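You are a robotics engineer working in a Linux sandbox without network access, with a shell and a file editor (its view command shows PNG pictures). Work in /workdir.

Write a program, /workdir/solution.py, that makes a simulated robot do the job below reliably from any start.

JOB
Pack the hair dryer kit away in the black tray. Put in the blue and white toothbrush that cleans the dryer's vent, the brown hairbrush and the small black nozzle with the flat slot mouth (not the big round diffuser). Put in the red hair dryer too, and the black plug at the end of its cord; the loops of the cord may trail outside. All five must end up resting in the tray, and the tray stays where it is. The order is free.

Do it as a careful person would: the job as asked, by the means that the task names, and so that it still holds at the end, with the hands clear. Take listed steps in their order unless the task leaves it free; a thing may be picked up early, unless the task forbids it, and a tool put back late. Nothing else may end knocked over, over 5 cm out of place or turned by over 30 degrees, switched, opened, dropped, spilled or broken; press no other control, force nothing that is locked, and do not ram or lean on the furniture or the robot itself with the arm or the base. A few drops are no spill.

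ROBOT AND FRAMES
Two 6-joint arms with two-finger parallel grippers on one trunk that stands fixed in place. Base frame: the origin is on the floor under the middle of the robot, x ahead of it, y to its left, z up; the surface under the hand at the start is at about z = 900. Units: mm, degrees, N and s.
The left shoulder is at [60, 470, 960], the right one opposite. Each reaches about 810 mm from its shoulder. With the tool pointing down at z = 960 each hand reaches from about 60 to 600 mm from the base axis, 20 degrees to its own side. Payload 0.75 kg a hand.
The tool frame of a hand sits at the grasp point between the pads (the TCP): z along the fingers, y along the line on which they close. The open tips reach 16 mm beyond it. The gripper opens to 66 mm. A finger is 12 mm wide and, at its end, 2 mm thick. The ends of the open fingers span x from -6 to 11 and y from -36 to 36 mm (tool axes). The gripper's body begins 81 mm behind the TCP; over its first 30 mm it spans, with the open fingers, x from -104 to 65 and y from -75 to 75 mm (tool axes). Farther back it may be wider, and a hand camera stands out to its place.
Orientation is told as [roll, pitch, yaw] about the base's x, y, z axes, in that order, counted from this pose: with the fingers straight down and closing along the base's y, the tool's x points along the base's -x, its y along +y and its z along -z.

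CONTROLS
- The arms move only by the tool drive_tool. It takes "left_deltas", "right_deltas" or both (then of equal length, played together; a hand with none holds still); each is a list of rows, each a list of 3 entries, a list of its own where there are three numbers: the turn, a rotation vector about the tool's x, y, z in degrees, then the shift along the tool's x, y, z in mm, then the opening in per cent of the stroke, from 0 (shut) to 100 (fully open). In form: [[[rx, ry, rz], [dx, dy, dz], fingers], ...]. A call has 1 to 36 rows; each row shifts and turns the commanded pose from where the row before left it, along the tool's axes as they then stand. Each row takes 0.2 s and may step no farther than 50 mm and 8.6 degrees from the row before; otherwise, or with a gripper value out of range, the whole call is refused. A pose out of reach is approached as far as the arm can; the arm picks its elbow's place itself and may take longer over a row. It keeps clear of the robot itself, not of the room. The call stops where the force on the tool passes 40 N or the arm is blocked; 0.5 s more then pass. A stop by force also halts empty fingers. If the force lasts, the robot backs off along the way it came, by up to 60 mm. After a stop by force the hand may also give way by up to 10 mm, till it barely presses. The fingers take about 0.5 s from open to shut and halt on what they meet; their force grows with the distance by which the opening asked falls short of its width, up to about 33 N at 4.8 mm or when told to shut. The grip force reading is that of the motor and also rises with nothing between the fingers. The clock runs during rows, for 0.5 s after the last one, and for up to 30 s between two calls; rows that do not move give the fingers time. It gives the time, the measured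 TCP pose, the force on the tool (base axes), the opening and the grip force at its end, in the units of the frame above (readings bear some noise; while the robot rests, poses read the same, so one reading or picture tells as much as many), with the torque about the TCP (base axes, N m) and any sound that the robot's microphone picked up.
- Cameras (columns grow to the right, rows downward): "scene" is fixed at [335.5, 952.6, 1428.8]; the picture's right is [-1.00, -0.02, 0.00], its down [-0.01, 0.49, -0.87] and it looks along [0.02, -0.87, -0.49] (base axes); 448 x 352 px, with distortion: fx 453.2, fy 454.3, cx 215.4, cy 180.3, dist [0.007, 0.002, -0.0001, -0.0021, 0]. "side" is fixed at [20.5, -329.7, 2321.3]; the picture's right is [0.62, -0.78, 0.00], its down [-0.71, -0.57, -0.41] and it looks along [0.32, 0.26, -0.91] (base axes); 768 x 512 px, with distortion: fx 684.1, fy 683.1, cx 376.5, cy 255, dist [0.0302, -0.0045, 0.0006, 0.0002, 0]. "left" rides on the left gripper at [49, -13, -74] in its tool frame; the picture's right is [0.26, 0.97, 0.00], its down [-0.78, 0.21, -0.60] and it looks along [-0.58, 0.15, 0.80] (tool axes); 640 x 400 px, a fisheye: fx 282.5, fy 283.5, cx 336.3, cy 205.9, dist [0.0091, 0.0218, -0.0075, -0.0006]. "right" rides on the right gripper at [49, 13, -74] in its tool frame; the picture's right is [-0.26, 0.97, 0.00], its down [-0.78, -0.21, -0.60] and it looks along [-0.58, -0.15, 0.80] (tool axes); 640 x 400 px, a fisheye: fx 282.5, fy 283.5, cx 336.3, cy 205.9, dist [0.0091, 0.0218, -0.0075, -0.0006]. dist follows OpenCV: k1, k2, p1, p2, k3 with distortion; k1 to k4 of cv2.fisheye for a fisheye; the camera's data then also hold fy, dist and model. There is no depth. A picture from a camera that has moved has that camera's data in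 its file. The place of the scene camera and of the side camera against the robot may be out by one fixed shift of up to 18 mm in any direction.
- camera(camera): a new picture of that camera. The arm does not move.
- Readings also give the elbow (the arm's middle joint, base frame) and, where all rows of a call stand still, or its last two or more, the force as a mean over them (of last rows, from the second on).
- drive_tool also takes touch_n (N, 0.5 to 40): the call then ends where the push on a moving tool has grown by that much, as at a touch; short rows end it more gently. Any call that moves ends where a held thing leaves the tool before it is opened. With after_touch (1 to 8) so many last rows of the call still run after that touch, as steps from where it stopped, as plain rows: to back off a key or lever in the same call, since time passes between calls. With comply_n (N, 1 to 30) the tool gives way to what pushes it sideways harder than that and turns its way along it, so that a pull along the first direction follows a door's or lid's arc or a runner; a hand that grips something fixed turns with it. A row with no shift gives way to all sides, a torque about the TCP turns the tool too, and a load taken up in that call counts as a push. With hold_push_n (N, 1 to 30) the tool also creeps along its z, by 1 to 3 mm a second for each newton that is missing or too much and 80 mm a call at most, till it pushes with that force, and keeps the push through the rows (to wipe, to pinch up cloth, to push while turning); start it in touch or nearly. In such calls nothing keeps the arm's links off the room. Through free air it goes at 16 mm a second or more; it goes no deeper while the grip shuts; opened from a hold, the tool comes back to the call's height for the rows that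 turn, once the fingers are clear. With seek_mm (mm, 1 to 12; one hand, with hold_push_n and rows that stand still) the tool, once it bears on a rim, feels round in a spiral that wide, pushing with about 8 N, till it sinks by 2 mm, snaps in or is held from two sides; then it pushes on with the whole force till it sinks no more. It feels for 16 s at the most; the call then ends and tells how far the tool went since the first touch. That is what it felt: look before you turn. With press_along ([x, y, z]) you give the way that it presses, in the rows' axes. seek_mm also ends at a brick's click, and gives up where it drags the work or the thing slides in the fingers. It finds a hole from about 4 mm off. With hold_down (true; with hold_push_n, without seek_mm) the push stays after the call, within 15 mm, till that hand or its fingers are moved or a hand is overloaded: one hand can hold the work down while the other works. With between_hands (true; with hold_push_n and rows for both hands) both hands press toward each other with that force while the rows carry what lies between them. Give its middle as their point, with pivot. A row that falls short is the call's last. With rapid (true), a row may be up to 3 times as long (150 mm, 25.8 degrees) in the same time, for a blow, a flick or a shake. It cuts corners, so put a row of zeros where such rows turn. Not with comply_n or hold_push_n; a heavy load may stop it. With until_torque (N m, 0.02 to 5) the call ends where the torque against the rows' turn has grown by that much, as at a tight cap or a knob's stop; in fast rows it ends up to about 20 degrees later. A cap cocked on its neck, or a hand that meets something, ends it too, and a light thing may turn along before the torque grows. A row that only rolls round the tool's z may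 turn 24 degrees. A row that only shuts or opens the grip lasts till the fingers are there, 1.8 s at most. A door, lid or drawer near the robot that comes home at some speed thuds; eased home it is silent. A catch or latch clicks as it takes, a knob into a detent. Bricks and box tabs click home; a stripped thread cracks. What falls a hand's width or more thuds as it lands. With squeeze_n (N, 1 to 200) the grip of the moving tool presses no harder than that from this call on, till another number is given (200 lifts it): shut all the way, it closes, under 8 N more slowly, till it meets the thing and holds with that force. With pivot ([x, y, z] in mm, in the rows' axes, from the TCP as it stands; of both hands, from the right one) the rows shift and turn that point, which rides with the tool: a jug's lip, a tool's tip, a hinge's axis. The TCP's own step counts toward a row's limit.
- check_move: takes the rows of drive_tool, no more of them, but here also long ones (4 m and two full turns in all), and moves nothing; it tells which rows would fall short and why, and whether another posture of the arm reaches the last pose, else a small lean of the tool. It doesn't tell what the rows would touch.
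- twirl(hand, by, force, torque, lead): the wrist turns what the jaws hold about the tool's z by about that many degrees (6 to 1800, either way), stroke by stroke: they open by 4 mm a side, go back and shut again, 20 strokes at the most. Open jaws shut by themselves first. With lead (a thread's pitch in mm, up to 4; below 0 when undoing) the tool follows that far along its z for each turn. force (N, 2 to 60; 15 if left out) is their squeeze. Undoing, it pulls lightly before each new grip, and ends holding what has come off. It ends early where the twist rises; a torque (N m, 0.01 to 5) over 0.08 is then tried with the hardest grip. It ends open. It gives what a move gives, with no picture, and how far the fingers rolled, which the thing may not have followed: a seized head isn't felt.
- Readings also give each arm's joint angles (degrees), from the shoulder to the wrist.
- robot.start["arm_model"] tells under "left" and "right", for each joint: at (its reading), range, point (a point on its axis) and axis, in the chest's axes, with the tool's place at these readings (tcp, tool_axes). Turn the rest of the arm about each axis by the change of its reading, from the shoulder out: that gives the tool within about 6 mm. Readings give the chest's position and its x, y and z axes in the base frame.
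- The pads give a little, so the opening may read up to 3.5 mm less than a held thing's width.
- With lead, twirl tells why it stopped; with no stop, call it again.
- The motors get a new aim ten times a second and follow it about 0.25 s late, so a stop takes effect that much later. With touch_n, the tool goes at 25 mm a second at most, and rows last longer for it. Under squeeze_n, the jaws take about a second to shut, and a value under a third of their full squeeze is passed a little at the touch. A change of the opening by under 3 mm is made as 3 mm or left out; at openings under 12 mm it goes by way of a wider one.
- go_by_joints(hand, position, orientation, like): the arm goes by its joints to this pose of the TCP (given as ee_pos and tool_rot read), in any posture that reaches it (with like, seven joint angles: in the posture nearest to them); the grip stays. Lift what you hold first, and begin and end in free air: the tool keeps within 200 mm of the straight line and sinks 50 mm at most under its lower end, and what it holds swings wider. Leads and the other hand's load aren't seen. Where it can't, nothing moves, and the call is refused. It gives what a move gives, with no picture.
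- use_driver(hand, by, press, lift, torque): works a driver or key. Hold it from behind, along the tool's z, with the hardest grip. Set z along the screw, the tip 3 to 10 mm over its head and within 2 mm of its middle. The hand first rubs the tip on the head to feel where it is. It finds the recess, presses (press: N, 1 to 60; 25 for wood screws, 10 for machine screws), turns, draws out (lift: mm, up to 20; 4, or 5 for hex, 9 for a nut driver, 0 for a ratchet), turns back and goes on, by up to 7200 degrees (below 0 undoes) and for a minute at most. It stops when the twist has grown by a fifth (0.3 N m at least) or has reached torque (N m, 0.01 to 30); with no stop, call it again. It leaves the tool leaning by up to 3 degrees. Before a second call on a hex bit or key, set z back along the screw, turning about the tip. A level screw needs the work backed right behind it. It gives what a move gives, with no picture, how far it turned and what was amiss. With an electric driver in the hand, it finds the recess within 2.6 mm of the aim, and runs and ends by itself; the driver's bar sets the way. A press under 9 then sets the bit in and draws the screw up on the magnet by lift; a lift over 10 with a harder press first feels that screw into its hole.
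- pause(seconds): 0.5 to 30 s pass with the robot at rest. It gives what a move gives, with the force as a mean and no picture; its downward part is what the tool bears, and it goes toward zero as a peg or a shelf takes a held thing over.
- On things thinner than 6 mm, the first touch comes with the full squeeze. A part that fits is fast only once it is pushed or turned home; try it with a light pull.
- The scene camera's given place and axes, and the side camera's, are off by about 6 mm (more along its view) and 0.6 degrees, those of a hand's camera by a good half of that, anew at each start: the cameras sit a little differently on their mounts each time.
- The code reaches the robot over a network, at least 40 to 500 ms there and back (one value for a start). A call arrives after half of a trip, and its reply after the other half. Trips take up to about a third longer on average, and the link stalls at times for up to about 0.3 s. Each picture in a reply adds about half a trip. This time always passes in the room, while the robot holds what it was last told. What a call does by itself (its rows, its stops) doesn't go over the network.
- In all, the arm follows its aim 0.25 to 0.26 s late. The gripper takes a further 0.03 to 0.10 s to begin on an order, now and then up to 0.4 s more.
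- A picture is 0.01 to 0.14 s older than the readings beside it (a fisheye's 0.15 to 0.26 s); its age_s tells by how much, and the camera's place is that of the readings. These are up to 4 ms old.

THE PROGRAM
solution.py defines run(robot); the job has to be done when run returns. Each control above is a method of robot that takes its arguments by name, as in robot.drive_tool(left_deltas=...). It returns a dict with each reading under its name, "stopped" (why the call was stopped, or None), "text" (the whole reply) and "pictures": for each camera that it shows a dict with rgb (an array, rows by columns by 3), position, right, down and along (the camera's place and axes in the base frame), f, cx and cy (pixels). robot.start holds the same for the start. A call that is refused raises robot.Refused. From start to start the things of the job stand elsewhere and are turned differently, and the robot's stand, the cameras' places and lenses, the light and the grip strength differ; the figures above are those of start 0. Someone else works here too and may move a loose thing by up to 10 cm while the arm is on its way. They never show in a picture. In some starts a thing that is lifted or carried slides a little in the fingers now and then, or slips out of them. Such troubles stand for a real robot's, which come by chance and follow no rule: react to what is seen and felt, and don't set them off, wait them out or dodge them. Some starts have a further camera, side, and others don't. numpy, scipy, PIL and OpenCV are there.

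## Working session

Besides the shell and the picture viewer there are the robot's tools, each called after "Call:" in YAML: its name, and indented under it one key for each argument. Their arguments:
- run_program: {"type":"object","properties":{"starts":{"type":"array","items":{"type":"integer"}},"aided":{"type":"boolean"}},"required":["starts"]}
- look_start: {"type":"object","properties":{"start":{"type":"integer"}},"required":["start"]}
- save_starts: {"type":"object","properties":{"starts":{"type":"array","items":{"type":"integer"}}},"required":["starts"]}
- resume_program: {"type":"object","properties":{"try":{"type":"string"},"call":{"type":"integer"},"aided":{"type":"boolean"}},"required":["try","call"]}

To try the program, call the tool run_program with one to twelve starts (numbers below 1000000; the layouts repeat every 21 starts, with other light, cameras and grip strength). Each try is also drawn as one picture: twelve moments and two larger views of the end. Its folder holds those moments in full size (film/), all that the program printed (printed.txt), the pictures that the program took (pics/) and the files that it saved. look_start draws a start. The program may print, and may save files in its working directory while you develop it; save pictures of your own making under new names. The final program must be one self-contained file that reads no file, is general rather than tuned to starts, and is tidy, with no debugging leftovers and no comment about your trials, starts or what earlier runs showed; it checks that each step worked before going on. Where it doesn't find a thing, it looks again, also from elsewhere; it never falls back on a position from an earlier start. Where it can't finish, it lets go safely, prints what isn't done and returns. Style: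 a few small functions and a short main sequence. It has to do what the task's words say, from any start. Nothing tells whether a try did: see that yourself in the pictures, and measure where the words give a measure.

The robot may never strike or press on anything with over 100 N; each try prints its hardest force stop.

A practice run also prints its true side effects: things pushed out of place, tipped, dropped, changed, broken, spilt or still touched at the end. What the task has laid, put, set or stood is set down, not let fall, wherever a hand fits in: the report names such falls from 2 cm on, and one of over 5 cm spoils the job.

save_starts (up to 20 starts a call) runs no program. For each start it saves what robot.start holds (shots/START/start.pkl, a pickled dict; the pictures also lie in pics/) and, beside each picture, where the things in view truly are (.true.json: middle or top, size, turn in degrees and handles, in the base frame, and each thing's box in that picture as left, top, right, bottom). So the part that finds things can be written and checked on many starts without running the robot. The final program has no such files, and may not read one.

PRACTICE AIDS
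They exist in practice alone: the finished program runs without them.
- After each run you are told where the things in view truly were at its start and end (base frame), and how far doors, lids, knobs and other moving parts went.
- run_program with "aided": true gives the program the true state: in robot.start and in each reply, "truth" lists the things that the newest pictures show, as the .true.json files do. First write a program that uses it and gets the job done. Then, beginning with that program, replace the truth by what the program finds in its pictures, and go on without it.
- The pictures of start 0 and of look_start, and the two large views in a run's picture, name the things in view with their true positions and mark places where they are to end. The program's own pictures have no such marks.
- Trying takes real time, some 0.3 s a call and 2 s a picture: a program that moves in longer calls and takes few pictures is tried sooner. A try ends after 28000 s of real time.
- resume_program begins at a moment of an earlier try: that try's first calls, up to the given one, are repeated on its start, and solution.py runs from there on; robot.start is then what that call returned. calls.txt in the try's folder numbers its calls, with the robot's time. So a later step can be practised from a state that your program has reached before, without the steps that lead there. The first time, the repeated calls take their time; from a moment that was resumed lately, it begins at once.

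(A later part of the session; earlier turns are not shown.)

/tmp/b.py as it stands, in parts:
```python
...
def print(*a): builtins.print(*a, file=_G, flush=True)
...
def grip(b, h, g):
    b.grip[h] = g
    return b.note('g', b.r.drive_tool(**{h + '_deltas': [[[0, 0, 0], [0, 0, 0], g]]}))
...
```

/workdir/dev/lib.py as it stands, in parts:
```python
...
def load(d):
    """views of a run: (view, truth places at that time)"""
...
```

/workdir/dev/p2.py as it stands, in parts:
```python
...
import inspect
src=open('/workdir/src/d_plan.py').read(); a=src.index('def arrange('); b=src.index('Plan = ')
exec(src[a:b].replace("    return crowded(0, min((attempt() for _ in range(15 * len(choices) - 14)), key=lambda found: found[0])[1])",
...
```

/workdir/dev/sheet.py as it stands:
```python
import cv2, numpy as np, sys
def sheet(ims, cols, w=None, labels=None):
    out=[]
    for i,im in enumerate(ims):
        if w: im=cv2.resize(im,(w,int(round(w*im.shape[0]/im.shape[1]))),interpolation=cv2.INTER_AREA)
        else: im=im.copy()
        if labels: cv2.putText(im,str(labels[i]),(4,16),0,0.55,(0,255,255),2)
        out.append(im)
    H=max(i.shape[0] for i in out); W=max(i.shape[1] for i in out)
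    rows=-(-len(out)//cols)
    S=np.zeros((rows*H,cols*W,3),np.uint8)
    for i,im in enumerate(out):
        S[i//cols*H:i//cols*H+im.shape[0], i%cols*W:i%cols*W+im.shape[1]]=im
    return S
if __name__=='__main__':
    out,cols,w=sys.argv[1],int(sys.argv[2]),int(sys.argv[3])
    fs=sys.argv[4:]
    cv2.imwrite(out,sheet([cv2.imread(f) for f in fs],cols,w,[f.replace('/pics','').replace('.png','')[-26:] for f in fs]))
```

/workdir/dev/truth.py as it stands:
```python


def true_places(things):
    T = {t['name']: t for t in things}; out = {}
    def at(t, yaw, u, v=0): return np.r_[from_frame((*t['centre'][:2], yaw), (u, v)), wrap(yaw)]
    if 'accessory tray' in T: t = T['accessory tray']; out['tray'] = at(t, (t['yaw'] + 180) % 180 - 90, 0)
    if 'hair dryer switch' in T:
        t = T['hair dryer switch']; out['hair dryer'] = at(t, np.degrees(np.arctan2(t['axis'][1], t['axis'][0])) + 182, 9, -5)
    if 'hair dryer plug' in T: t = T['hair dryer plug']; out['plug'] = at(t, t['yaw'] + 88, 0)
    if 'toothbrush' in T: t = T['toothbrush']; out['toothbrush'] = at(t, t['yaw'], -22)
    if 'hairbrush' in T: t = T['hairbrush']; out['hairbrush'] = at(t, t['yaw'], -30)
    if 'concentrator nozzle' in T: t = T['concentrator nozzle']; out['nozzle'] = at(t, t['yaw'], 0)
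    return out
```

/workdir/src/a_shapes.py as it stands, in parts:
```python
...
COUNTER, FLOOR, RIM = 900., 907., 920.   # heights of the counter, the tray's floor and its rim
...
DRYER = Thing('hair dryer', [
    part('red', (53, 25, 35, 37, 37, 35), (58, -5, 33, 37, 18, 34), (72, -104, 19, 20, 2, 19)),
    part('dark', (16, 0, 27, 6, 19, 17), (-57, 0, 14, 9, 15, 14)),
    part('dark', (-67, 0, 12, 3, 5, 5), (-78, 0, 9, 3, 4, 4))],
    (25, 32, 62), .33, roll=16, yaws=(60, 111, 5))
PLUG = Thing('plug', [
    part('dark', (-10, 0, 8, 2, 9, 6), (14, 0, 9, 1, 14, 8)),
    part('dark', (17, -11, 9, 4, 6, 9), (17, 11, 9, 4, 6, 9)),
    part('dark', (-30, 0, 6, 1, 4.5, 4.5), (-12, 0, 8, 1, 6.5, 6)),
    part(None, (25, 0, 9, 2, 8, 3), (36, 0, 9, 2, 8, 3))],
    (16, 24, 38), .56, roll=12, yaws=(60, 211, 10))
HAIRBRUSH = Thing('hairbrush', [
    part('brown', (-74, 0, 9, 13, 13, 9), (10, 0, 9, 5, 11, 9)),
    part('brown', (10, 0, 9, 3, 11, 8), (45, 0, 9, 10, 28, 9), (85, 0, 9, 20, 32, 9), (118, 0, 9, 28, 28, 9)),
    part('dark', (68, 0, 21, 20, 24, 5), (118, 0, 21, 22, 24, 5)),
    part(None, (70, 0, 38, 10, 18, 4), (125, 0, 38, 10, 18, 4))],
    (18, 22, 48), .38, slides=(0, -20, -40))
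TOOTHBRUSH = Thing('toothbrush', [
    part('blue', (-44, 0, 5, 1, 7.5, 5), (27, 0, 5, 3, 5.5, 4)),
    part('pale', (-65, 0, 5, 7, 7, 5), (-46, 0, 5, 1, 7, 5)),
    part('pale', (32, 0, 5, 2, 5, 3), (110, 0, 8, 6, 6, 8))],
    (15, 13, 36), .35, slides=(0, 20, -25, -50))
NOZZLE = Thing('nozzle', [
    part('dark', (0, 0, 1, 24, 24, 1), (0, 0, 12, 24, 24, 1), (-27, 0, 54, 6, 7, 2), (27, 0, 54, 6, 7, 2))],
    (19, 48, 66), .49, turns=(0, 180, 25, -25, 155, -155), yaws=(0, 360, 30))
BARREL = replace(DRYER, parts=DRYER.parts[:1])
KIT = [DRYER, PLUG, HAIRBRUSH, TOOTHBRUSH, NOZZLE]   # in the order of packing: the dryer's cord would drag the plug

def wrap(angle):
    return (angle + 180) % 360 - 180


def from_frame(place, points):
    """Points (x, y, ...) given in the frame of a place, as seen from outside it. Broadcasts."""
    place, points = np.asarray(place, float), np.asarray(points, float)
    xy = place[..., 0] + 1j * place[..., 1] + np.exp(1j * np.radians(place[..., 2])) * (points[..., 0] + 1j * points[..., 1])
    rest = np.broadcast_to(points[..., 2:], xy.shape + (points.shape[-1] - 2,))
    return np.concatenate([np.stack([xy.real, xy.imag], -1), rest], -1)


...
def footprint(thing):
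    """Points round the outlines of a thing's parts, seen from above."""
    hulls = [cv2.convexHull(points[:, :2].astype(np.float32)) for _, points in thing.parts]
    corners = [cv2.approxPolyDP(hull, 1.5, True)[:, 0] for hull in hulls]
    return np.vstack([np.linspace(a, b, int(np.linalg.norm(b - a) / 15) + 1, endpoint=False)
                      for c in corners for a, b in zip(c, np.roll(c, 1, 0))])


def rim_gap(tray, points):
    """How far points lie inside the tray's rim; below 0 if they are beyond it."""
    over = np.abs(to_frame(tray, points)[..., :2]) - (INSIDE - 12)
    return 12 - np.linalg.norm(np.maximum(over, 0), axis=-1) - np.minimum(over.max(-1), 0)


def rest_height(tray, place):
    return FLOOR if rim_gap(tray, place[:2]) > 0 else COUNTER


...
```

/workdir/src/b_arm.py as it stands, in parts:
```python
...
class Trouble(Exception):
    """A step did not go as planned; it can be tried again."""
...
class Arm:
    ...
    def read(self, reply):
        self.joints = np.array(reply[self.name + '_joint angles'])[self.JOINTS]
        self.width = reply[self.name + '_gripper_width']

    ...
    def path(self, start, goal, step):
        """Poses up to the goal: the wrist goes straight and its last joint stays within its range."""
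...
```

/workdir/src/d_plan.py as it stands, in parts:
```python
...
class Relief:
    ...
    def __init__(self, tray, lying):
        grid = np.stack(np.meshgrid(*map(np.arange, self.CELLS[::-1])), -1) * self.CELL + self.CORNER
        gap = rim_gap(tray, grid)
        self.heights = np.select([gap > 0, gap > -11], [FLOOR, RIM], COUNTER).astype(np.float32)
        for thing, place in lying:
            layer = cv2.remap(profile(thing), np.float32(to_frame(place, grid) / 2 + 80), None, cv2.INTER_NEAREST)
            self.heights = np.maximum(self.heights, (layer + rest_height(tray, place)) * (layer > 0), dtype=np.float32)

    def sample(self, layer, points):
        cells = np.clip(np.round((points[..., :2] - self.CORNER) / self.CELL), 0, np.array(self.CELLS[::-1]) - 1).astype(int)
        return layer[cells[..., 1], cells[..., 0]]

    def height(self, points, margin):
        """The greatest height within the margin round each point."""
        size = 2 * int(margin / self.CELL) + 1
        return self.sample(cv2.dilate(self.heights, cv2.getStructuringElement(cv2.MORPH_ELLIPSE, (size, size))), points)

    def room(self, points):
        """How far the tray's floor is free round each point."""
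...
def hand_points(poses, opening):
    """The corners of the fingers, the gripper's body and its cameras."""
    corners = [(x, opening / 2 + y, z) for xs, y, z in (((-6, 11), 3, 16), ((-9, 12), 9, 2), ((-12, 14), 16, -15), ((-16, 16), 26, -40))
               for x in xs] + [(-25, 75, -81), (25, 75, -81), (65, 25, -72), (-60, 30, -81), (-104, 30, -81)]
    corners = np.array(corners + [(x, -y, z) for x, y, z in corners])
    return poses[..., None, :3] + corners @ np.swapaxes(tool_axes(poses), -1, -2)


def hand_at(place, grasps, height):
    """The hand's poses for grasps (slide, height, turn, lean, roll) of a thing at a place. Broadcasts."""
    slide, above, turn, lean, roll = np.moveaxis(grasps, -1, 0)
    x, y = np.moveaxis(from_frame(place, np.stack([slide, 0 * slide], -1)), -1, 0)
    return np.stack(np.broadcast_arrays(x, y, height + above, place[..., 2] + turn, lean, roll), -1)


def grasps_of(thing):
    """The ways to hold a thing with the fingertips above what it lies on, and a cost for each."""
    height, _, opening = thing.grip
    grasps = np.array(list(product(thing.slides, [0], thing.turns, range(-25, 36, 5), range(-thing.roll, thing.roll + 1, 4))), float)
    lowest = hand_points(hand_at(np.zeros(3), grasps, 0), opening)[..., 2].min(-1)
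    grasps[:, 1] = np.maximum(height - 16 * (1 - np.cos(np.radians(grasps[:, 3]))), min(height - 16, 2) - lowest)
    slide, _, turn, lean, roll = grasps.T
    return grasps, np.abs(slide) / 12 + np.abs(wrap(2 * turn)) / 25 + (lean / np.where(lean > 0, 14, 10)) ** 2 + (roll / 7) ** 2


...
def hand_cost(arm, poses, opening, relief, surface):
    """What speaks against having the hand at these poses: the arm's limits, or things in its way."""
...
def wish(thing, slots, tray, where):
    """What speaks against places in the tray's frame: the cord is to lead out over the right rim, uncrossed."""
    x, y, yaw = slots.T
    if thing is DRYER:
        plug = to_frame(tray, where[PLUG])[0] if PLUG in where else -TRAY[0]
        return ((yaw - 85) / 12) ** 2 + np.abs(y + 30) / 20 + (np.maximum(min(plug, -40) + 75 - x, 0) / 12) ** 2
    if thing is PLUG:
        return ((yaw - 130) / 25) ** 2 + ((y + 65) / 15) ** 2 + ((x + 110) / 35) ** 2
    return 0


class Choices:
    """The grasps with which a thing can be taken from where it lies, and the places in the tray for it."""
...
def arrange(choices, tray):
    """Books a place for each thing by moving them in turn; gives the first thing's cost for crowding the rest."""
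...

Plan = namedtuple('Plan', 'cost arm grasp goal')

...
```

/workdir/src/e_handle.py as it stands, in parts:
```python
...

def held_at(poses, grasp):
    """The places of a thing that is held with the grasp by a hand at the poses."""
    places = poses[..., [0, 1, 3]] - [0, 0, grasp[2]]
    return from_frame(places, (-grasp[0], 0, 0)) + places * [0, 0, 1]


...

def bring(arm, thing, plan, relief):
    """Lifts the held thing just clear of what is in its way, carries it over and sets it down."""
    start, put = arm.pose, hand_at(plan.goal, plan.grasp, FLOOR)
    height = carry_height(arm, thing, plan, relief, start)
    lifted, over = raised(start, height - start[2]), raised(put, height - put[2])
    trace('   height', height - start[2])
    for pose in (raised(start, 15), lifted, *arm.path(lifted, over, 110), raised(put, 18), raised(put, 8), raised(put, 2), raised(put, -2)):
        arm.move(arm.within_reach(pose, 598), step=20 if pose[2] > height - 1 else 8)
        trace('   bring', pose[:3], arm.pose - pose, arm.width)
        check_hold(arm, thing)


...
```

```bash
cd /workdir/dev; for s in 0 2 5 8; do echo == $s; grep -iv "take\|bring\|look" ../runs/009_start$s/trace.txt | cut -c1-170 | head -12; done; python - <<'EOF'
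from lib import *
for d in '009_start0','009_start2','009_start5','009_start8','008_start0','008_start2','008_start8':
    L=pickle.load(open(f'/workdir/runs/{d}/log.pkl','rb')); last={}; print(d)
    for i,e in enumerate(L):
        r=e[-1]
        if 'truth' not in r: continue
        P=true_places(r['truth'])
        for k,p in P.items():
            if k in('plug','hair dryer','tray'):
                if k in last and (np.linalg.norm(p[:2]-last[k][1][:2])>6 or abs(wrap(p[2]-last[k][1][2]))>6): print('  call',last[k][0],'->',i,k,last[k][1],'->',p)
                last[k]=(i,p)
EOF
```

```text
== 0
  TRUE side [('toothbrush', [550.0, 330.0, 908.0], -18.0, 0), ('hairbrush', [342.0, 440.0, 920.0], -12.0, 3), ('concentrator nozzle', [373.0, 330.0, 928.0], -122.0, 0), (
  TRUE right [('toothbrush', [550.0, 330.0, 908.0], -18.0, 0), ('hairbrush', [342.0, 440.0, 920.0], -12.0, 3), ('concentrator nozzle', [373.0, 330.0, 928.0], -122.0, 0), 
plug left 8.7 at [ 373.  -40. -180.] grasp [  0.   22.4 180.   25.   -8. ] goal [520.  60. 130.] [ 50. -70. 130.]
  TRUE left [('toothbrush', [550.0, 330.0, 908.0], -18.0, 0), ('hairbrush', [342.0, 440.0, 920.0], -12.0, 3), ('concentrator nozzle', [373.0, 330.0, 928.0], -122.0, 0), (
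   width 0.0
TROUBLE the plug is not in the fingers
  TRUE left [('toothbrush', [550.0, 330.0, 908.0], -18.0, 0), ('hairbrush', [342.0, 440.0, 920.0], -12.0, 3), ('concentrator nozzle', [373.0, 330.0, 928.0], -122.0, 0), (
  TRUE side [('toothbrush', [550.0, 330.0, 908.0], -18.0, 0), ('hairbrush', [342.0, 440.0, 920.0], -12.0, 3), ('concentrator nozzle', [373.0, 330.0, 928.0], -122.0, 0), (
hair dryer right 10.5 at [ 622.8 -314.6  -57.3] grasp [ 0.  23.7  0.  35.   4. ] goal [360. 110.  70.] [-110.  -20.   70.]
  TRUE right [('toothbrush', [550.0, 330.0, 908.0], -18.0, 0), ('hairbrush', [342.0, 440.0, 920.0], -12.0, 3), ('concentrator nozzle', [373.0, 330.0, 928.0], -122.0, 0), 
   width 32.1
   height 39.9
== 2
  TRUE side [('toothbrush', [544.0, 228.0, 908.0], 3.0, 0), ('hairbrush', [488.0, 430.0, 920.0], -56.0, 3), ('concentrator nozzle', [342.0, 232.0, 928.0], -19.0, 0), ('ha
  TRUE right [('toothbrush', [544.0, 228.0, 908.0], 3.0, 0), ('hairbrush', [488.0, 430.0, 920.0], -56.0, 3), ('concentrator nozzle', [342.0, 232.0, 928.0], -19.0, 0), ('h
plug right 15.0 at [ 373. -140. -180.] grasp [  0.   23.6 180.   20.   12. ] goal [520. -50. 190.] [ 50. -80. 190.]
  TRUE right [('toothbrush', [544.0, 228.0, 908.0], 3.0, 0), ('hairbrush', [488.0, 430.0, 920.0], -56.0, 3), ('concentrator nozzle', [342.0, 232.0, 928.0], -19.0, 0), ('h
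   width 27.5
   height 40.1
  TRUE right [('toothbrush', [544.0, 228.0, 908.0], 3.0, 0), ('hairbrush', [488.0, 430.0, 920.0], -56.0, 3), ('concentrator nozzle', [342.0, 232.0, 928.0], -19.0, 0), ('h
  TRUE side [('toothbrush', [544.0, 228.0, 908.0], 3.0, 0), ('hairbrush', [488.0, 430.0, 920.0], -56.0, 3), ('concentrator nozzle', [342.0, 232.0, 928.0], -19.0, 0), ('ha
hair dryer right 6.4 at [ 622.8 -414.6  -57.3] grasp [ 0.  24.5  0.  15.   4. ] goal [390.   0.  70.] [-80. -30.  70.]
  TRUE right [('toothbrush', [544.0, 228.0, 908.0], 3.0, 0), ('hairbrush', [488.0, 430.0, 920.0], -56.0, 3), ('concentrator nozzle', [342.0, 232.0, 928.0], -19.0, 0), ('h
   width 34.3
   height 45.3
== 5
  TRUE side [('toothbrush', [598.0, 285.0, 908.0], 19.0, 0), ('hairbrush', [450.0, 491.0, 920.0], 152.0, 3), ('concentrator nozzle', [393.0, 263.0, 928.0], -174.0, 0), ('
  TRUE right [('toothbrush', [598.0, 285.0, 908.0], 19.0, 0), ('hairbrush', [450.0, 491.0, 920.0], 152.0, 3), ('concentrator nozzle', [393.0, 263.0, 928.0], -174.0, 0), (
plug right 25.8 at [ 423.  -90. -180.] grasp [  0.   19.4 180.   30.    0. ] goal [500.   0. 200.] [-20. -80. 200.]
  TRUE right [('toothbrush', [598.0, 285.0, 908.0], 19.0, 0), ('hairbrush', [450.0, 491.0, 920.0], 152.0, 3), ('concentrator nozzle', [393.0, 263.0, 928.0], -174.0, 0), (
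   width 24.0
   height 35.3
  TRUE right [('toothbrush', [598.0, 285.0, 908.0], 19.0, 0), ('hairbrush', [450.0, 491.0, 920.0], 152.0, 3), ('concentrator nozzle', [393.0, 263.0, 928.0], -174.0, 0), (
  TRUE side [('toothbrush', [598.0, 285.0, 908.0], 19.0, 0), ('hairbrush', [450.0, 491.0, 920.0], 152.0, 3), ('concentrator nozzle', [393.0, 263.0, 928.0], -174.0, 0), ('
hair dryer right 18.2 at [ 672.8 -364.6  -57.3] grasp [ 0.  29.7  0.  30.  16. ] goal [402.  52.  65.] [-120.  -30.   65.]
  TRUE right [('toothbrush', [598.0, 285.0, 908.0], 19.0, 0), ('hairbrush', [450.0, 491.0, 920.0], 152.0, 3), ('concentrator nozzle', [393.0, 263.0, 928.0], -174.0, 0), (
   width 35.4
   height 44.2
== 8
  TRUE side [('toothbrush', [566.0, 301.0, 908.0], 9.0, 0), ('hairbrush', [592.0, 493.0, 920.0], -93.0, 3), ('concentrator nozzle', [372.0, 342.0, 928.0], -166.0, 0), ('h
  TRUE right [('toothbrush', [566.0, 301.0, 908.0], 9.0, 0), ('hairbrush', [592.0, 493.0, 920.0], -93.0, 3), ('concentrator nozzle', [372.0, 342.0, 928.0], -166.0, 0), ('
plug left 20.1 at [ 423.  -40. -180.] grasp [  0.   22.7 180.   35.   -8. ] goal [570.  60. 140.] [ 50. -70. 140.]
  TRUE left [('toothbrush', [566.0, 301.0, 908.0], 9.0, 0), ('hairbrush', [592.0, 493.0, 920.0], -93.0, 3), ('concentrator nozzle', [372.0, 342.0, 928.0], -166.0, 0), ('h
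TROUBLE the fingers met something over the plug
  TRUE left [('toothbrush', [566.0, 301.0, 908.0], 9.0, 0), ('hairbrush', [592.0, 493.0, 920.0], -93.0, 3), ('concentrator nozzle', [372.0, 342.0, 928.0], -166.0, 0), ('h
  TRUE side [('toothbrush', [566.0, 301.0, 908.0], 9.0, 0), ('hairbrush', [592.0, 493.0, 920.0], -93.0, 3), ('concentrator nozzle', [372.0, 342.0, 928.0], -166.0, 0), ('h
hair dryer right 29.6 at [ 672.8 -314.6  -57.3] grasp [ 0.  29.8  0.  35.  16. ] goal [399.7 104.2  58. ] [-120.  -40.   58.]
  TRUE right [('toothbrush', [566.0, 301.0, 908.0], 9.0, 0), ('hairbrush', [592.0, 493.0, 920.0], -93.0, 3), ('concentrator nozzle', [372.0, 342.0, 928.0], -166.0, 0), ('
   width 34.9
   height 39.2
  TRUE right [('toothbrush', [566.0, 301.0, 908.0], 9.0, 0), ('hairbrush', [592.0, 493.0, 920.0], -93.0, 3), ('concentrator nozzle', [372.0, 342.0, 928.0], -166.0, 0), ('
009_start0
  call 13 -> 14 plug [ 380.  -43. -179.] -> [ 386.  -63. -170.]
  call 15 -> 16 plug [ 386.  -68. -167.] -> [ 383.  -58. -174.]
  call 30 -> 31 hair dryer [ 620.4 -311.3  -58.8] -> [ 615.7 -316.3  -57.2]
  call 33 -> 34 hair dryer [ 615.7 -316.3  -57.2] -> [ 611.6 -282.   -46.3]
  call 33 -> 34 plug [ 383.  -57. -173.] -> [ 382.  -47. -177.]
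  call 34 -> 35 hair dryer [ 611.6 -282.   -46.3] -> [ 605.7 -245.2  -33.9]
  call 34 -> 35 plug [ 382.  -47. -177.] -> [373. -30. 174.]
  call 35 -> 36 hair dryer [ 605.7 -245.2  -33.9] -> [ 595.5 -206.   -22. ]
  call 35 -> 36 plug [373. -30. 174.] -> [365. -23. 172.]
  call 36 -> 37 hair dryer [ 595.5 -206.   -22. ] -> [ 581.9 -164.6  -10.9]
  call 36 -> 37 plug [365. -23. 172.] -> [336. -23. 175.]
  call 37 -> 38 hair dryer [ 581.9 -164.6  -10.9] -> [ 563.1 -123.9    0.8]
  call 37 -> 38 plug [336. -23. 175.] -> [319. -22. 178.]
  call 38 -> 39 hair dryer [ 563.1 -123.9    0.8] -> [539.9 -81.9  12.5]
  call 38 -> 39 plug [319. -22. 178.] -> [ 309.  -22. -179.]
  call 39 -> 40 hair dryer [539.9 -81.9  12.5] -> [513.3 -38.9  24.1]
  call 39 -> 40 plug [ 309.  -22. -179.] -> [ 300.  -20. -174.]
  call 40 -> 41 hair dryer [513.3 -38.9  24.1] -> [480.2  -3.8  35.9]
  call 41 -> 42 hair dryer [480.2  -3.8  35.9] -> [445.7  33.3  47.8]
  call 42 -> 43 hair dryer [445.7  33.3  47.8] -> [406.9  67.1  59. ]
  call 42 -> 43 plug [ 295.  -19. -176.] -> [ 296.  -25. -172.]
  call 43 -> 44 hair dryer [406.9  67.1  59. ] -> [369.7  94.8  70.6]
009_start2
  call 15 -> 16 plug [ 378. -135.  177.] -> [ 426. -107. -180.]
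  call 16 -> 17 plug [ 426. -107. -180.] -> [ 475.  -76. -176.]
  call 17 -> 18 plug [ 475.  -76. -176.] -> [ 522.  -44. -173.]
  call 22 -> 23 plug [ 524.  -44. -173.] -> [513. -46. 158.]
  call 41 -> 42 hair dryer [ 619.  -412.2  -55.4] -> [ 609.  -376.8  -43.8]
  call 42 -> 43 hair dryer [ 609.  -376.8  -43.8] -> [ 595.  -338.   -31.9]
  call 42 -> 43 plug [511. -47. 152.] -> [504. -43. 140.]
  call 43 -> 44 hair dryer [ 595.  -338.   -31.9] -> [ 580.7 -297.8  -20.1]
  call 44 -> 45 hair dryer [ 580.7 -297.8  -20.1] -> [ 563.2 -258.3   -8.5]
  call 45 -> 46 hair dryer [ 563.2 -258.3   -8.5] -> [ 545.3 -217.5    3.2]
  call 46 -> 47 hair dryer [ 545.3 -217.5    3.2] -> [ 524.  -177.5   14.9]
  call 47 -> 48 hair dryer [ 524.  -177.5   14.9] -> [ 501.3 -138.4   26.7]
  call 47 -> 48 plug [499. -40. 128.] -> [496. -31. 126.]
  call 48 -> 49 hair dryer [ 501.3 -138.4   26.7] -> [ 477.2 -101.4   37.9]
  call 48 -> 49 plug [496. -31. 126.] -> [491. -20. 125.]
  call 49 -> 50 hair dryer [ 477.2 -101.4   37.9] -> [450.6 -65.3  49.9]
  call 49 -> 50 plug [491. -20. 125.] -> [462.   8. 131.]
  call 50 -> 51 hair dryer [450.6 -65.3  49.9] -> [421.7 -30.5  61.5]
  call 51 -> 52 hair dryer [421.7 -30.5  61.5] -> [393.4   2.2  73.2]
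  call 55 -> 56 plug [459.   9. 133.] -> [456.   3. 138.]
009_start5
  call 12 -> 13 plug [ 426.  -90. -180.] -> [427. -83. 177.]
  call 15 -> 16 plug [427. -84. 176.] -> [ 464.  -38. -174.]
  call 16 -> 17 plug [ 464.  -38. -174.] -> [ 502.    8. -164.]
  call 21 -> 22 plug [ 502.    6. -164.] -> [485.   4. 173.]
  call 40 -> 41 hair dryer [ 670.4 -363.3  -58.8] -> [ 663.3 -322.   -48. ]
  call 41 -> 42 hair dryer [ 663.3 -322.   -48. ] -> [ 653.3 -276.4  -36.4]
  call 41 -> 42 plug [486.   6. 174.] -> [478.  23. 167.]
  call 42 -> 43 hair dryer [ 653.3 -276.4  -36.4] -> [ 638.  -236.4  -25.3]
  call 42 -> 43 plug [478.  23. 167.] -> [471.  25. 158.]
  call 43 -> 44 hair dryer [ 638.  -236.4  -25.3] -> [ 621.8 -188.8  -12. ]
  call 44 -> 45 hair dryer [ 621.8 -188.8  -12. ] -> [ 599.9 -149.2   -1.5]
  call 45 -> 46 hair dryer [ 599.9 -149.2   -1.5] -> [ 573.7 -106.4    9.6]
  call 46 -> 47 hair dryer [ 573.7 -106.4    9.6] -> [546.2 -68.6  20.3]
  call 46 -> 47 plug [467.  26. 152.] -> [456.  41. 150.]
  call 47 -> 48 hair dryer [546.2 -68.6  20.3] -> [509.3 -29.1  33.9]
  call 47 -> 48 plug [456.  41. 150.] -> [442.  51. 149.]
  call 48 -> 49 hair dryer [509.3 -29.1  33.9] -> [476.9   3.8  45. ]
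  call 48 -> 49 plug [442.  51. 149.] -> [424.  65. 151.]
  call 49 -> 50 hair dryer [476.9   3.8  45. ] -> [440.2  31.7  55.9]
  call 49 -> 50 plug [424.  65. 151.] -> [384.  78. 158.]
  call 50 -> 51 hair dryer [440.2  31.7  55.9] -> [403.2  56.3  66.5]
  call 50 -> 51 plug [384.  78. 158.] -> [376.  83. 160.]
009_start8
  call 11 -> 12 tray [525. 128.   1.] -> [532. 125.   1.]
  call 13 -> 14 tray [533. 129.   1.] -> [527. 139.  -1.]
  call 14 -> 15 tray [527. 139.  -1.] -> [521. 140.  -2.]
  call 31 -> 32 hair dryer [ 665.5 -316.3  -58. ] -> [ 659.6 -271.   -46.3]
  call 32 -> 33 hair dryer [ 659.6 -271.   -46.3] -> [ 647.5 -224.3  -35.1]
  call 32 -> 33 plug [ 426.  -39. -179.] -> [409. -20. 175.]
  call 33 -> 34 hair dryer [ 647.5 -224.3  -35.1] -> [ 630.3 -178.2  -23.5]
  call 33 -> 34 plug [409. -20. 175.] -> [385.  -7. 174.]
  call 34 -> 35 hair dryer [ 630.3 -178.2  -23.5] -> [ 611.7 -131.9  -12.9]
  call 34 -> 35 plug [385.  -7. 174.] -> [367.  -6. 178.]
  call 35 -> 36 hair dryer [ 611.7 -131.9  -12.9] -> [585.9 -86.1  -1. ]
  call 35 -> 36 plug [367.  -6. 178.] -> [ 339.   -3. -178.]
  call 36 -> 37 hair dryer [585.9 -86.1  -1. ] -> [556.7 -40.4   9.7]
  call 36 -> 37 plug [ 339.   -3. -178.] -> [ 327.   -1. -178.]
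  call 37 -> 38 hair dryer [556.7 -40.4   9.7] -> [522.2   1.5  20.8]
  call 37 -> 38 plug [ 327.   -1. -178.] -> [ 328.   -8. -173.]
  call 38 -> 39 hair dryer [522.2   1.5  20.8] -> [484.3  38.6  32.6]
  call 39 -> 40 hair dryer [484.3  38.6  32.6] -> [444.   74.6  43.6]
  call 40 -> 41 hair dryer [444.   74.6  43.6] -> [402.3 104.5  55. ]
  call 45 -> 46 hair dryer [405.1 106.9  57.3] -> [407.1  98.9  57.2]
008_start0
  call 12 -> 13 hair dryer [ 620.4 -311.3  -58.8] -> [ 615.4 -315.3  -58.8]
  call 15 -> 16 hair dryer [ 616.4 -314.3  -58.8] -> [ 609.3 -283.   -48. ]
  call 16 -> 17 hair dryer [ 609.3 -283.   -48. ] -> [ 601.3 -245.4  -36.4]
  call 17 -> 18 hair dryer [ 601.3 -245.4  -36.4] -> [ 589.  -208.4  -25.3]
  call 17 -> 18 plug [ 375.  -36. -180.] -> [349. -23. 175.]
  call 18 -> 19 hair dryer [ 589.  -208.4  -25.3] -> [ 573.5 -166.1  -14.4]
  call 18 -> 19 plug [349. -23. 175.] -> [ 320.  -22. -180.]
  call 19 -> 20 hair dryer [ 573.5 -166.1  -14.4] -> [ 553.7 -126.5   -3.2]
  call 19 -> 20 plug [ 320.  -22. -180.] -> [ 304.  -21. -178.]
  call 20 -> 21 hair dryer [ 553.7 -126.5   -3.2] -> [529.6 -86.6   8.4]
  call 20 -> 21 plug [ 304.  -21. -178.] -> [ 290.  -18. -177.]
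  call 21 -> 22 hair dryer [529.6 -86.6   8.4] -> [504.1 -42.8  19.1]
  call 21 -> 22 plug [ 290.  -18. -177.] -> [ 283.  -17. -176.]
  call 22 -> 23 hair dryer [504.1 -42.8  19.1] -> [470.3  -7.7  30.7]
  call 23 -> 24 hair dryer [470.3  -7.7  30.7] -> [435.   31.2  41.7]
  call 24 -> 25 hair dryer [435.   31.2  41.7] -> [397.4  61.2  53.2]
  call 25 -> 26 hair dryer [397.4  61.2  53.2] -> [357.4  95.   64.4]
  call 49 -> 50 plug [ 284.  -27. -171.] -> [ 282.  -21. -174.]
008_start2
  call 15 -> 16 hair dryer [ 618.7 -410.3  -57.2] -> [ 626.9 -378.9  -44.7]
  call 16 -> 17 hair dryer [ 626.9 -378.9  -44.7] -> [ 630.  -339.   -31.9]
  call 17 -> 18 hair dryer [ 630.  -339.   -31.9] -> [ 626.9 -298.6  -18.8]
  call 18 -> 19 hair dryer [ 626.9 -298.6  -18.8] -> [ 624.4 -251.9   -6.2]
  call 19 -> 20 hair dryer [ 624.4 -251.9   -6.2] -> [ 611.5 -207.9    6.7]
  call 20 -> 21 hair dryer [ 611.5 -207.9    6.7] -> [ 597.2 -159.7   19.7]
  call 20 -> 21 plug [ 374. -137. -177.] -> [ 364. -124. -177.]
  call 21 -> 22 hair dryer [ 597.2 -159.7   19.7] -> [ 578.3 -117.4   32.2]
  call 22 -> 23 hair dryer [ 578.3 -117.4   32.2] -> [551.9 -73.3  44.5]
  call 23 -> 24 hair dryer [551.9 -73.3  44.5] -> [526.  -33.1  57.7]
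  call 24 -> 25 hair dryer [526.  -33.1  57.7] -> [491.8   4.8  70.1]
  call 24 -> 25 plug [ 364. -128. -169.] -> [ 367. -137. -165.]
  call 50 -> 51 plug [ 366. -133. -167.] -> [ 360. -103.  176.]
  call 51 -> 52 plug [ 360. -103.  176.] -> [360. -72. 160.]
  call 52 -> 53 plug [360. -72. 160.] -> [367. -48. 143.]
  call 53 -> 54 plug [367. -48. 143.] -> [377. -29. 127.]
  call 54 -> 55 plug [377. -29. 127.] -> [389. -19. 111.]
  call 55 -> 56 plug [389. -19. 111.] -> [400. -15.  95.]
  call 56 -> 57 plug [400. -15.  95.] -> [411. -19.  78.]
  call 61 -> 62 plug [410. -18.  78.] -> [410. -10. 105.]
  call 62 -> 63 plug [410. -10. 105.] -> [400. -18. 116.]
008_start8
  call 15 -> 16 hair dryer [ 667.5 -314.3  -58. ] -> [ 665.4 -274.   -47.6]
  call 16 -> 17 hair dryer [ 665.4 -274.   -47.6] -> [ 654.4 -231.3  -35.9]
  call 16 -> 17 plug [ 426.  -40. -179.] -> [410. -22. 176.]
  call 17 -> 18 hair dryer [ 654.4 -231.3  -35.9] -> [ 642.  -188.4  -25.6]
  call 17 -> 18 plug [410. -22. 176.] -> [ 390.  -22. -180.]
  call 18 -> 19 hair dryer [ 642.  -188.4  -25.6] -> [ 623.5 -144.1  -14.2]
  call 18 -> 19 plug [ 390.  -22. -180.] -> [ 364.  -21. -176.]
  call 19 -> 20 hair dryer [ 623.5 -144.1  -14.2] -> [ 602.6 -102.6   -3.9]
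  call 19 -> 20 plug [ 364.  -21. -176.] -> [ 345.  -18. -174.]
  call 20 -> 21 hair dryer [ 602.6 -102.6   -3.9] -> [577.6 -59.8   7.4]
  call 21 -> 22 hair dryer [577.6 -59.8   7.4] -> [548.1 -22.   17.6]
  call 22 -> 23 hair dryer [548.1 -22.   17.6] -> [515.3  15.   29.1]
  call 22 -> 23 plug [ 345.  -19. -176.] -> [ 346.  -25. -172.]
  call 23 -> 24 hair dryer [515.3  15.   29.1] -> [479.1  45.8  39.3]
  call 24 -> 25 hair dryer [479.1  45.8  39.3] -> [441.6  76.8  50.8]
  call 25 -> 26 hair dryer [441.6  76.8  50.8] -> [403.6 101.6  62. ]
  call 48 -> 49 plug [ 345.  -29. -168.] -> [ 339.   -9. -178.]
```

```bash
cd /workdir; cat dev/p1.py; python - <<'EOF'
s=open('src/a_shapes.py').read()
s=s.replace("roll=16, yaws=(60, 111, 5))","roll=28, yaws=(60, 111, 5))")
s=s.replace("KIT = [DRYER, PLUG, HAIRBRUSH, TOOTHBRUSH, NOZZLE]   # in the order of packing: the dryer's cord would drag the plug",
"KIT = [PLUG, DRYER, HAIRBRUSH, TOOTHBRUSH, NOZZLE]   # the plug goes first: the dryer's cord would push it against the rim")
s=s.replace("yaws=(60, 211, 10))","yaws=(100, 181, 10))")
open('src/a_shapes.py','w').write(s)
s=open('src/d_plan.py').read()
s=s.replace('''    def height(self, points, margin):
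        """The greatest height within the margin round each point."""
        size = 2 * int(margin / self.CELL) + 1
        return self.sample(cv2.dilate(self.heights, cv2.getStructuringElement(cv2.MORPH_ELLIPSE, (size, size))), points)
''','''    def height(self, points, margin):
        """The greatest height within the margin round each point."""
        if margin not in self.widened:
            self.widened[margin] = cv2.dilate(self.heights, cv2.getStructuringElement(cv2.MORPH_ELLIPSE, (margin + 1,) * 2))
        return self.sample(self.widened[margin], points)
''').replace('''        gap = rim_gap(tray, grid)
        self.heights =''','''        gap, self.widened = rim_gap(tray, grid), {}
        self.heights =''')
s=s.replace('''    """The corners of the fingers, the gripper's body and its cameras."""''','''    """The corners of the fingers, the gripper's body and its cameras, and the way of the fingertips as they shut."""''')
s=s.replace("(-104, 30, -81)]","(-104, 30, -81)]\n    corners += [(0, opening * share, 16) for share in (.2, .3, .4)]")
s=s.replace("range(-25, 36, 5)","range(-25, 41, 5)")
s=s.replace("(roll / 7) ** 2","np.abs(roll / 7) ** 1.5")
s=s.replace("(np.maximum(min(plug, -40) + 75 - x, 0) / 12) ** 2","(np.maximum(min(plug, -90) + 100 - x, 0) / 10) ** 2")
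s=s.replace("((yaw - 130) / 25) ** 2 + ((y + 65) / 15) ** 2 + ((x + 110) / 35) ** 2","((yaw - 140) / 20) ** 2 + ((y + 60) / 10) ** 2 + ((x + 115) / 15) ** 2")
a=s.index("Plan = namedtuple")
s=s[:a]+'''Plan = namedtuple('Plan', 'cost arm grasp goal lift')


def held_at(poses, grasp):
    """The places of a thing that is held with the grasp by a hand at the poses."""
    places = poses[..., [0, 1, 3]] - [0, 0, grasp[2]]
    return from_frame(places, (-grasp[0], 0, 0)) + places * [0, 0, 1]


def carry_height(arm, thing, grasp, start, goal, relief):
    """The height of the TCP at which the thing and the hand clear all that lies on their way."""
    poses = arm.path(start, goal, 15)
    under = relief.height(from_frame(held_at(poses, grasp)[:, None], footprint(thing)), 6).max()
    points = hand_points(poses, thing.grip[1])
    return max(under + grasp[1], (relief.height(points, 6) - points[..., 2] + poses[:, 2:3]).max()) + 16


def plan_move(todo, where, tray, arms, overhang=False):
    """The best arm, grasp and place in the tray for the first thing to do, carried low and leaving room for the rest.

    If no arm can take the dryer all the way, it is first laid over the rim, where the other arm reaches it."""
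    thing, own, rest = todo[0], Choices(todo[0], where, tray, arms, overhang), []
    for other in todo[1:]:
        with suppress(Trouble):
            rest.append(Choices(other, where, tray, arms))
    extra, plans = arrange([own] + rest, tray), []
    best = np.argsort(own.cost + extra)[:400]
    for arm, (grasps, cost) in own.grasps.items():
        takes, puts = hand_at(where[thing], grasps, rest_height(tray, where[thing])), hand_at(own.places[best, None], grasps, FLOOR)
        totals = cost + (own.place_cost + extra)[best, None] + hand_cost(arm, puts, thing.grip[1] + 14, own.relief, FLOOR)
        for total, goal, put, j in zip(totals.min(1), own.places[best], puts, totals.argmin(1)):
            height = carry_height(arm, thing, grasps[j], takes[j], put[j], own.relief)
            plans.append(Plan(total + np.clip(height - COUNTER - grasps[j, 1] - 42, 0, 20), arm, grasps[j], goal, height))
    plan = min(plans, key=lambda plan: plan.cost)
    if thing is DRYER and plan.cost > 30 and not overhang and rim_gap(tray, where[DRYER][:2]) < -50:
        return plan_move(todo[:1], where, tray, arms, overhang=True)
    if plan.cost > 1e3:
        raise Trouble(f'no way to bring the {thing.name} into the tray')
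    return plan
'''
open('src/d_plan.py','w').write(s)
s=open('src/e_handle.py').read()
a=s.index("def held_at"); b=s.index("def bring")
s=s[:a]+s[b:]
s=s.replace("height = carry_height(arm, thing, plan, relief, start)","height = carry_height(arm, thing, plan.grasp, start, put, relief)")
open('src/e_handle.py','w').write(s)
EOF
```

```text
from lib import *
from multiprocessing import Pool
def one(s):
    d,P=shot(s); arms=[Arm(Fake(d),n) for n in('left','right')]; tray=P['tray']; txt=f'{s} tray {tray}\n'; hands=[]
    where={t:P[t.name] for t in KIT}; todo=list(KIT)
    while todo:
        t=todo[0]
        others=[(o,where[o]) for o in KIT if o is not t]
        t0=time.time()
        try: p=plan_move(todo,where,tray,arms)
        except Trouble as e: txt+=f'   {e}\n'; todo.pop(0); continue
        rel=Relief(tray,others); room=rel.room(from_frame(p.goal,footprint(t))).min()
        pick,put=hand_at(where[t],p.grasp,rest_height(tray,where[t])),hand_at(p.goal,p.grasp,FLOOR)
        h=carry_height(p.arm,t,p,rel,pick)-pick[2]
        txt+=f'   {t.name[:6]:6s} {p.arm.name[0]} c{p.cost:4.0f} {to_frame(tray,p.goal).round(0)} room {room:.0f} g {p.grasp[[0,2,3,4]]} str {np.linalg.norm(p.arm.wrist(raised(pick,35))):.0f} {np.linalg.norm(p.arm.wrist(raised(put,35))):.0f} h{h:.0f} t{time.time()-t0:.0f}\n'.replace('. ',' ').replace('.]',']')
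        where[t]=p.goal; hands.append(put)
        if rim_gap(tray,from_frame(p.goal,footprint(t))).min()>-5: todo.pop(0)
        if len(hands)>8: break
    h=Relief(tray,where.items()).heights; c=((tray[:2]-Relief.CORNER)/2).astype(int)
    im=cv2.applyColorMap(np.uint8((h-895)*3),cv2.COLORMAP_TURBO)
    for q in hands:
        for u in (hand_points(q,30)[[0,1,13,14],:2]-Relief.CORNER)/2: cv2.circle(im,tuple(map(int,u)),1,(255,255,255),-1)
    return txt,im[c[1]-80:c[1]+80,c[0]-105:c[0]+105][::-1]
if __name__=='__main__':
    ss=list(map(int,sys.argv[1:])) or range(21)
    R=Pool(2).map(one,ss); print(''.join(r[0] for r in R)); cv2.imwrite('/workdir/v/a.png',sheet([r[1] for r in R],5,315,list(ss)))
```

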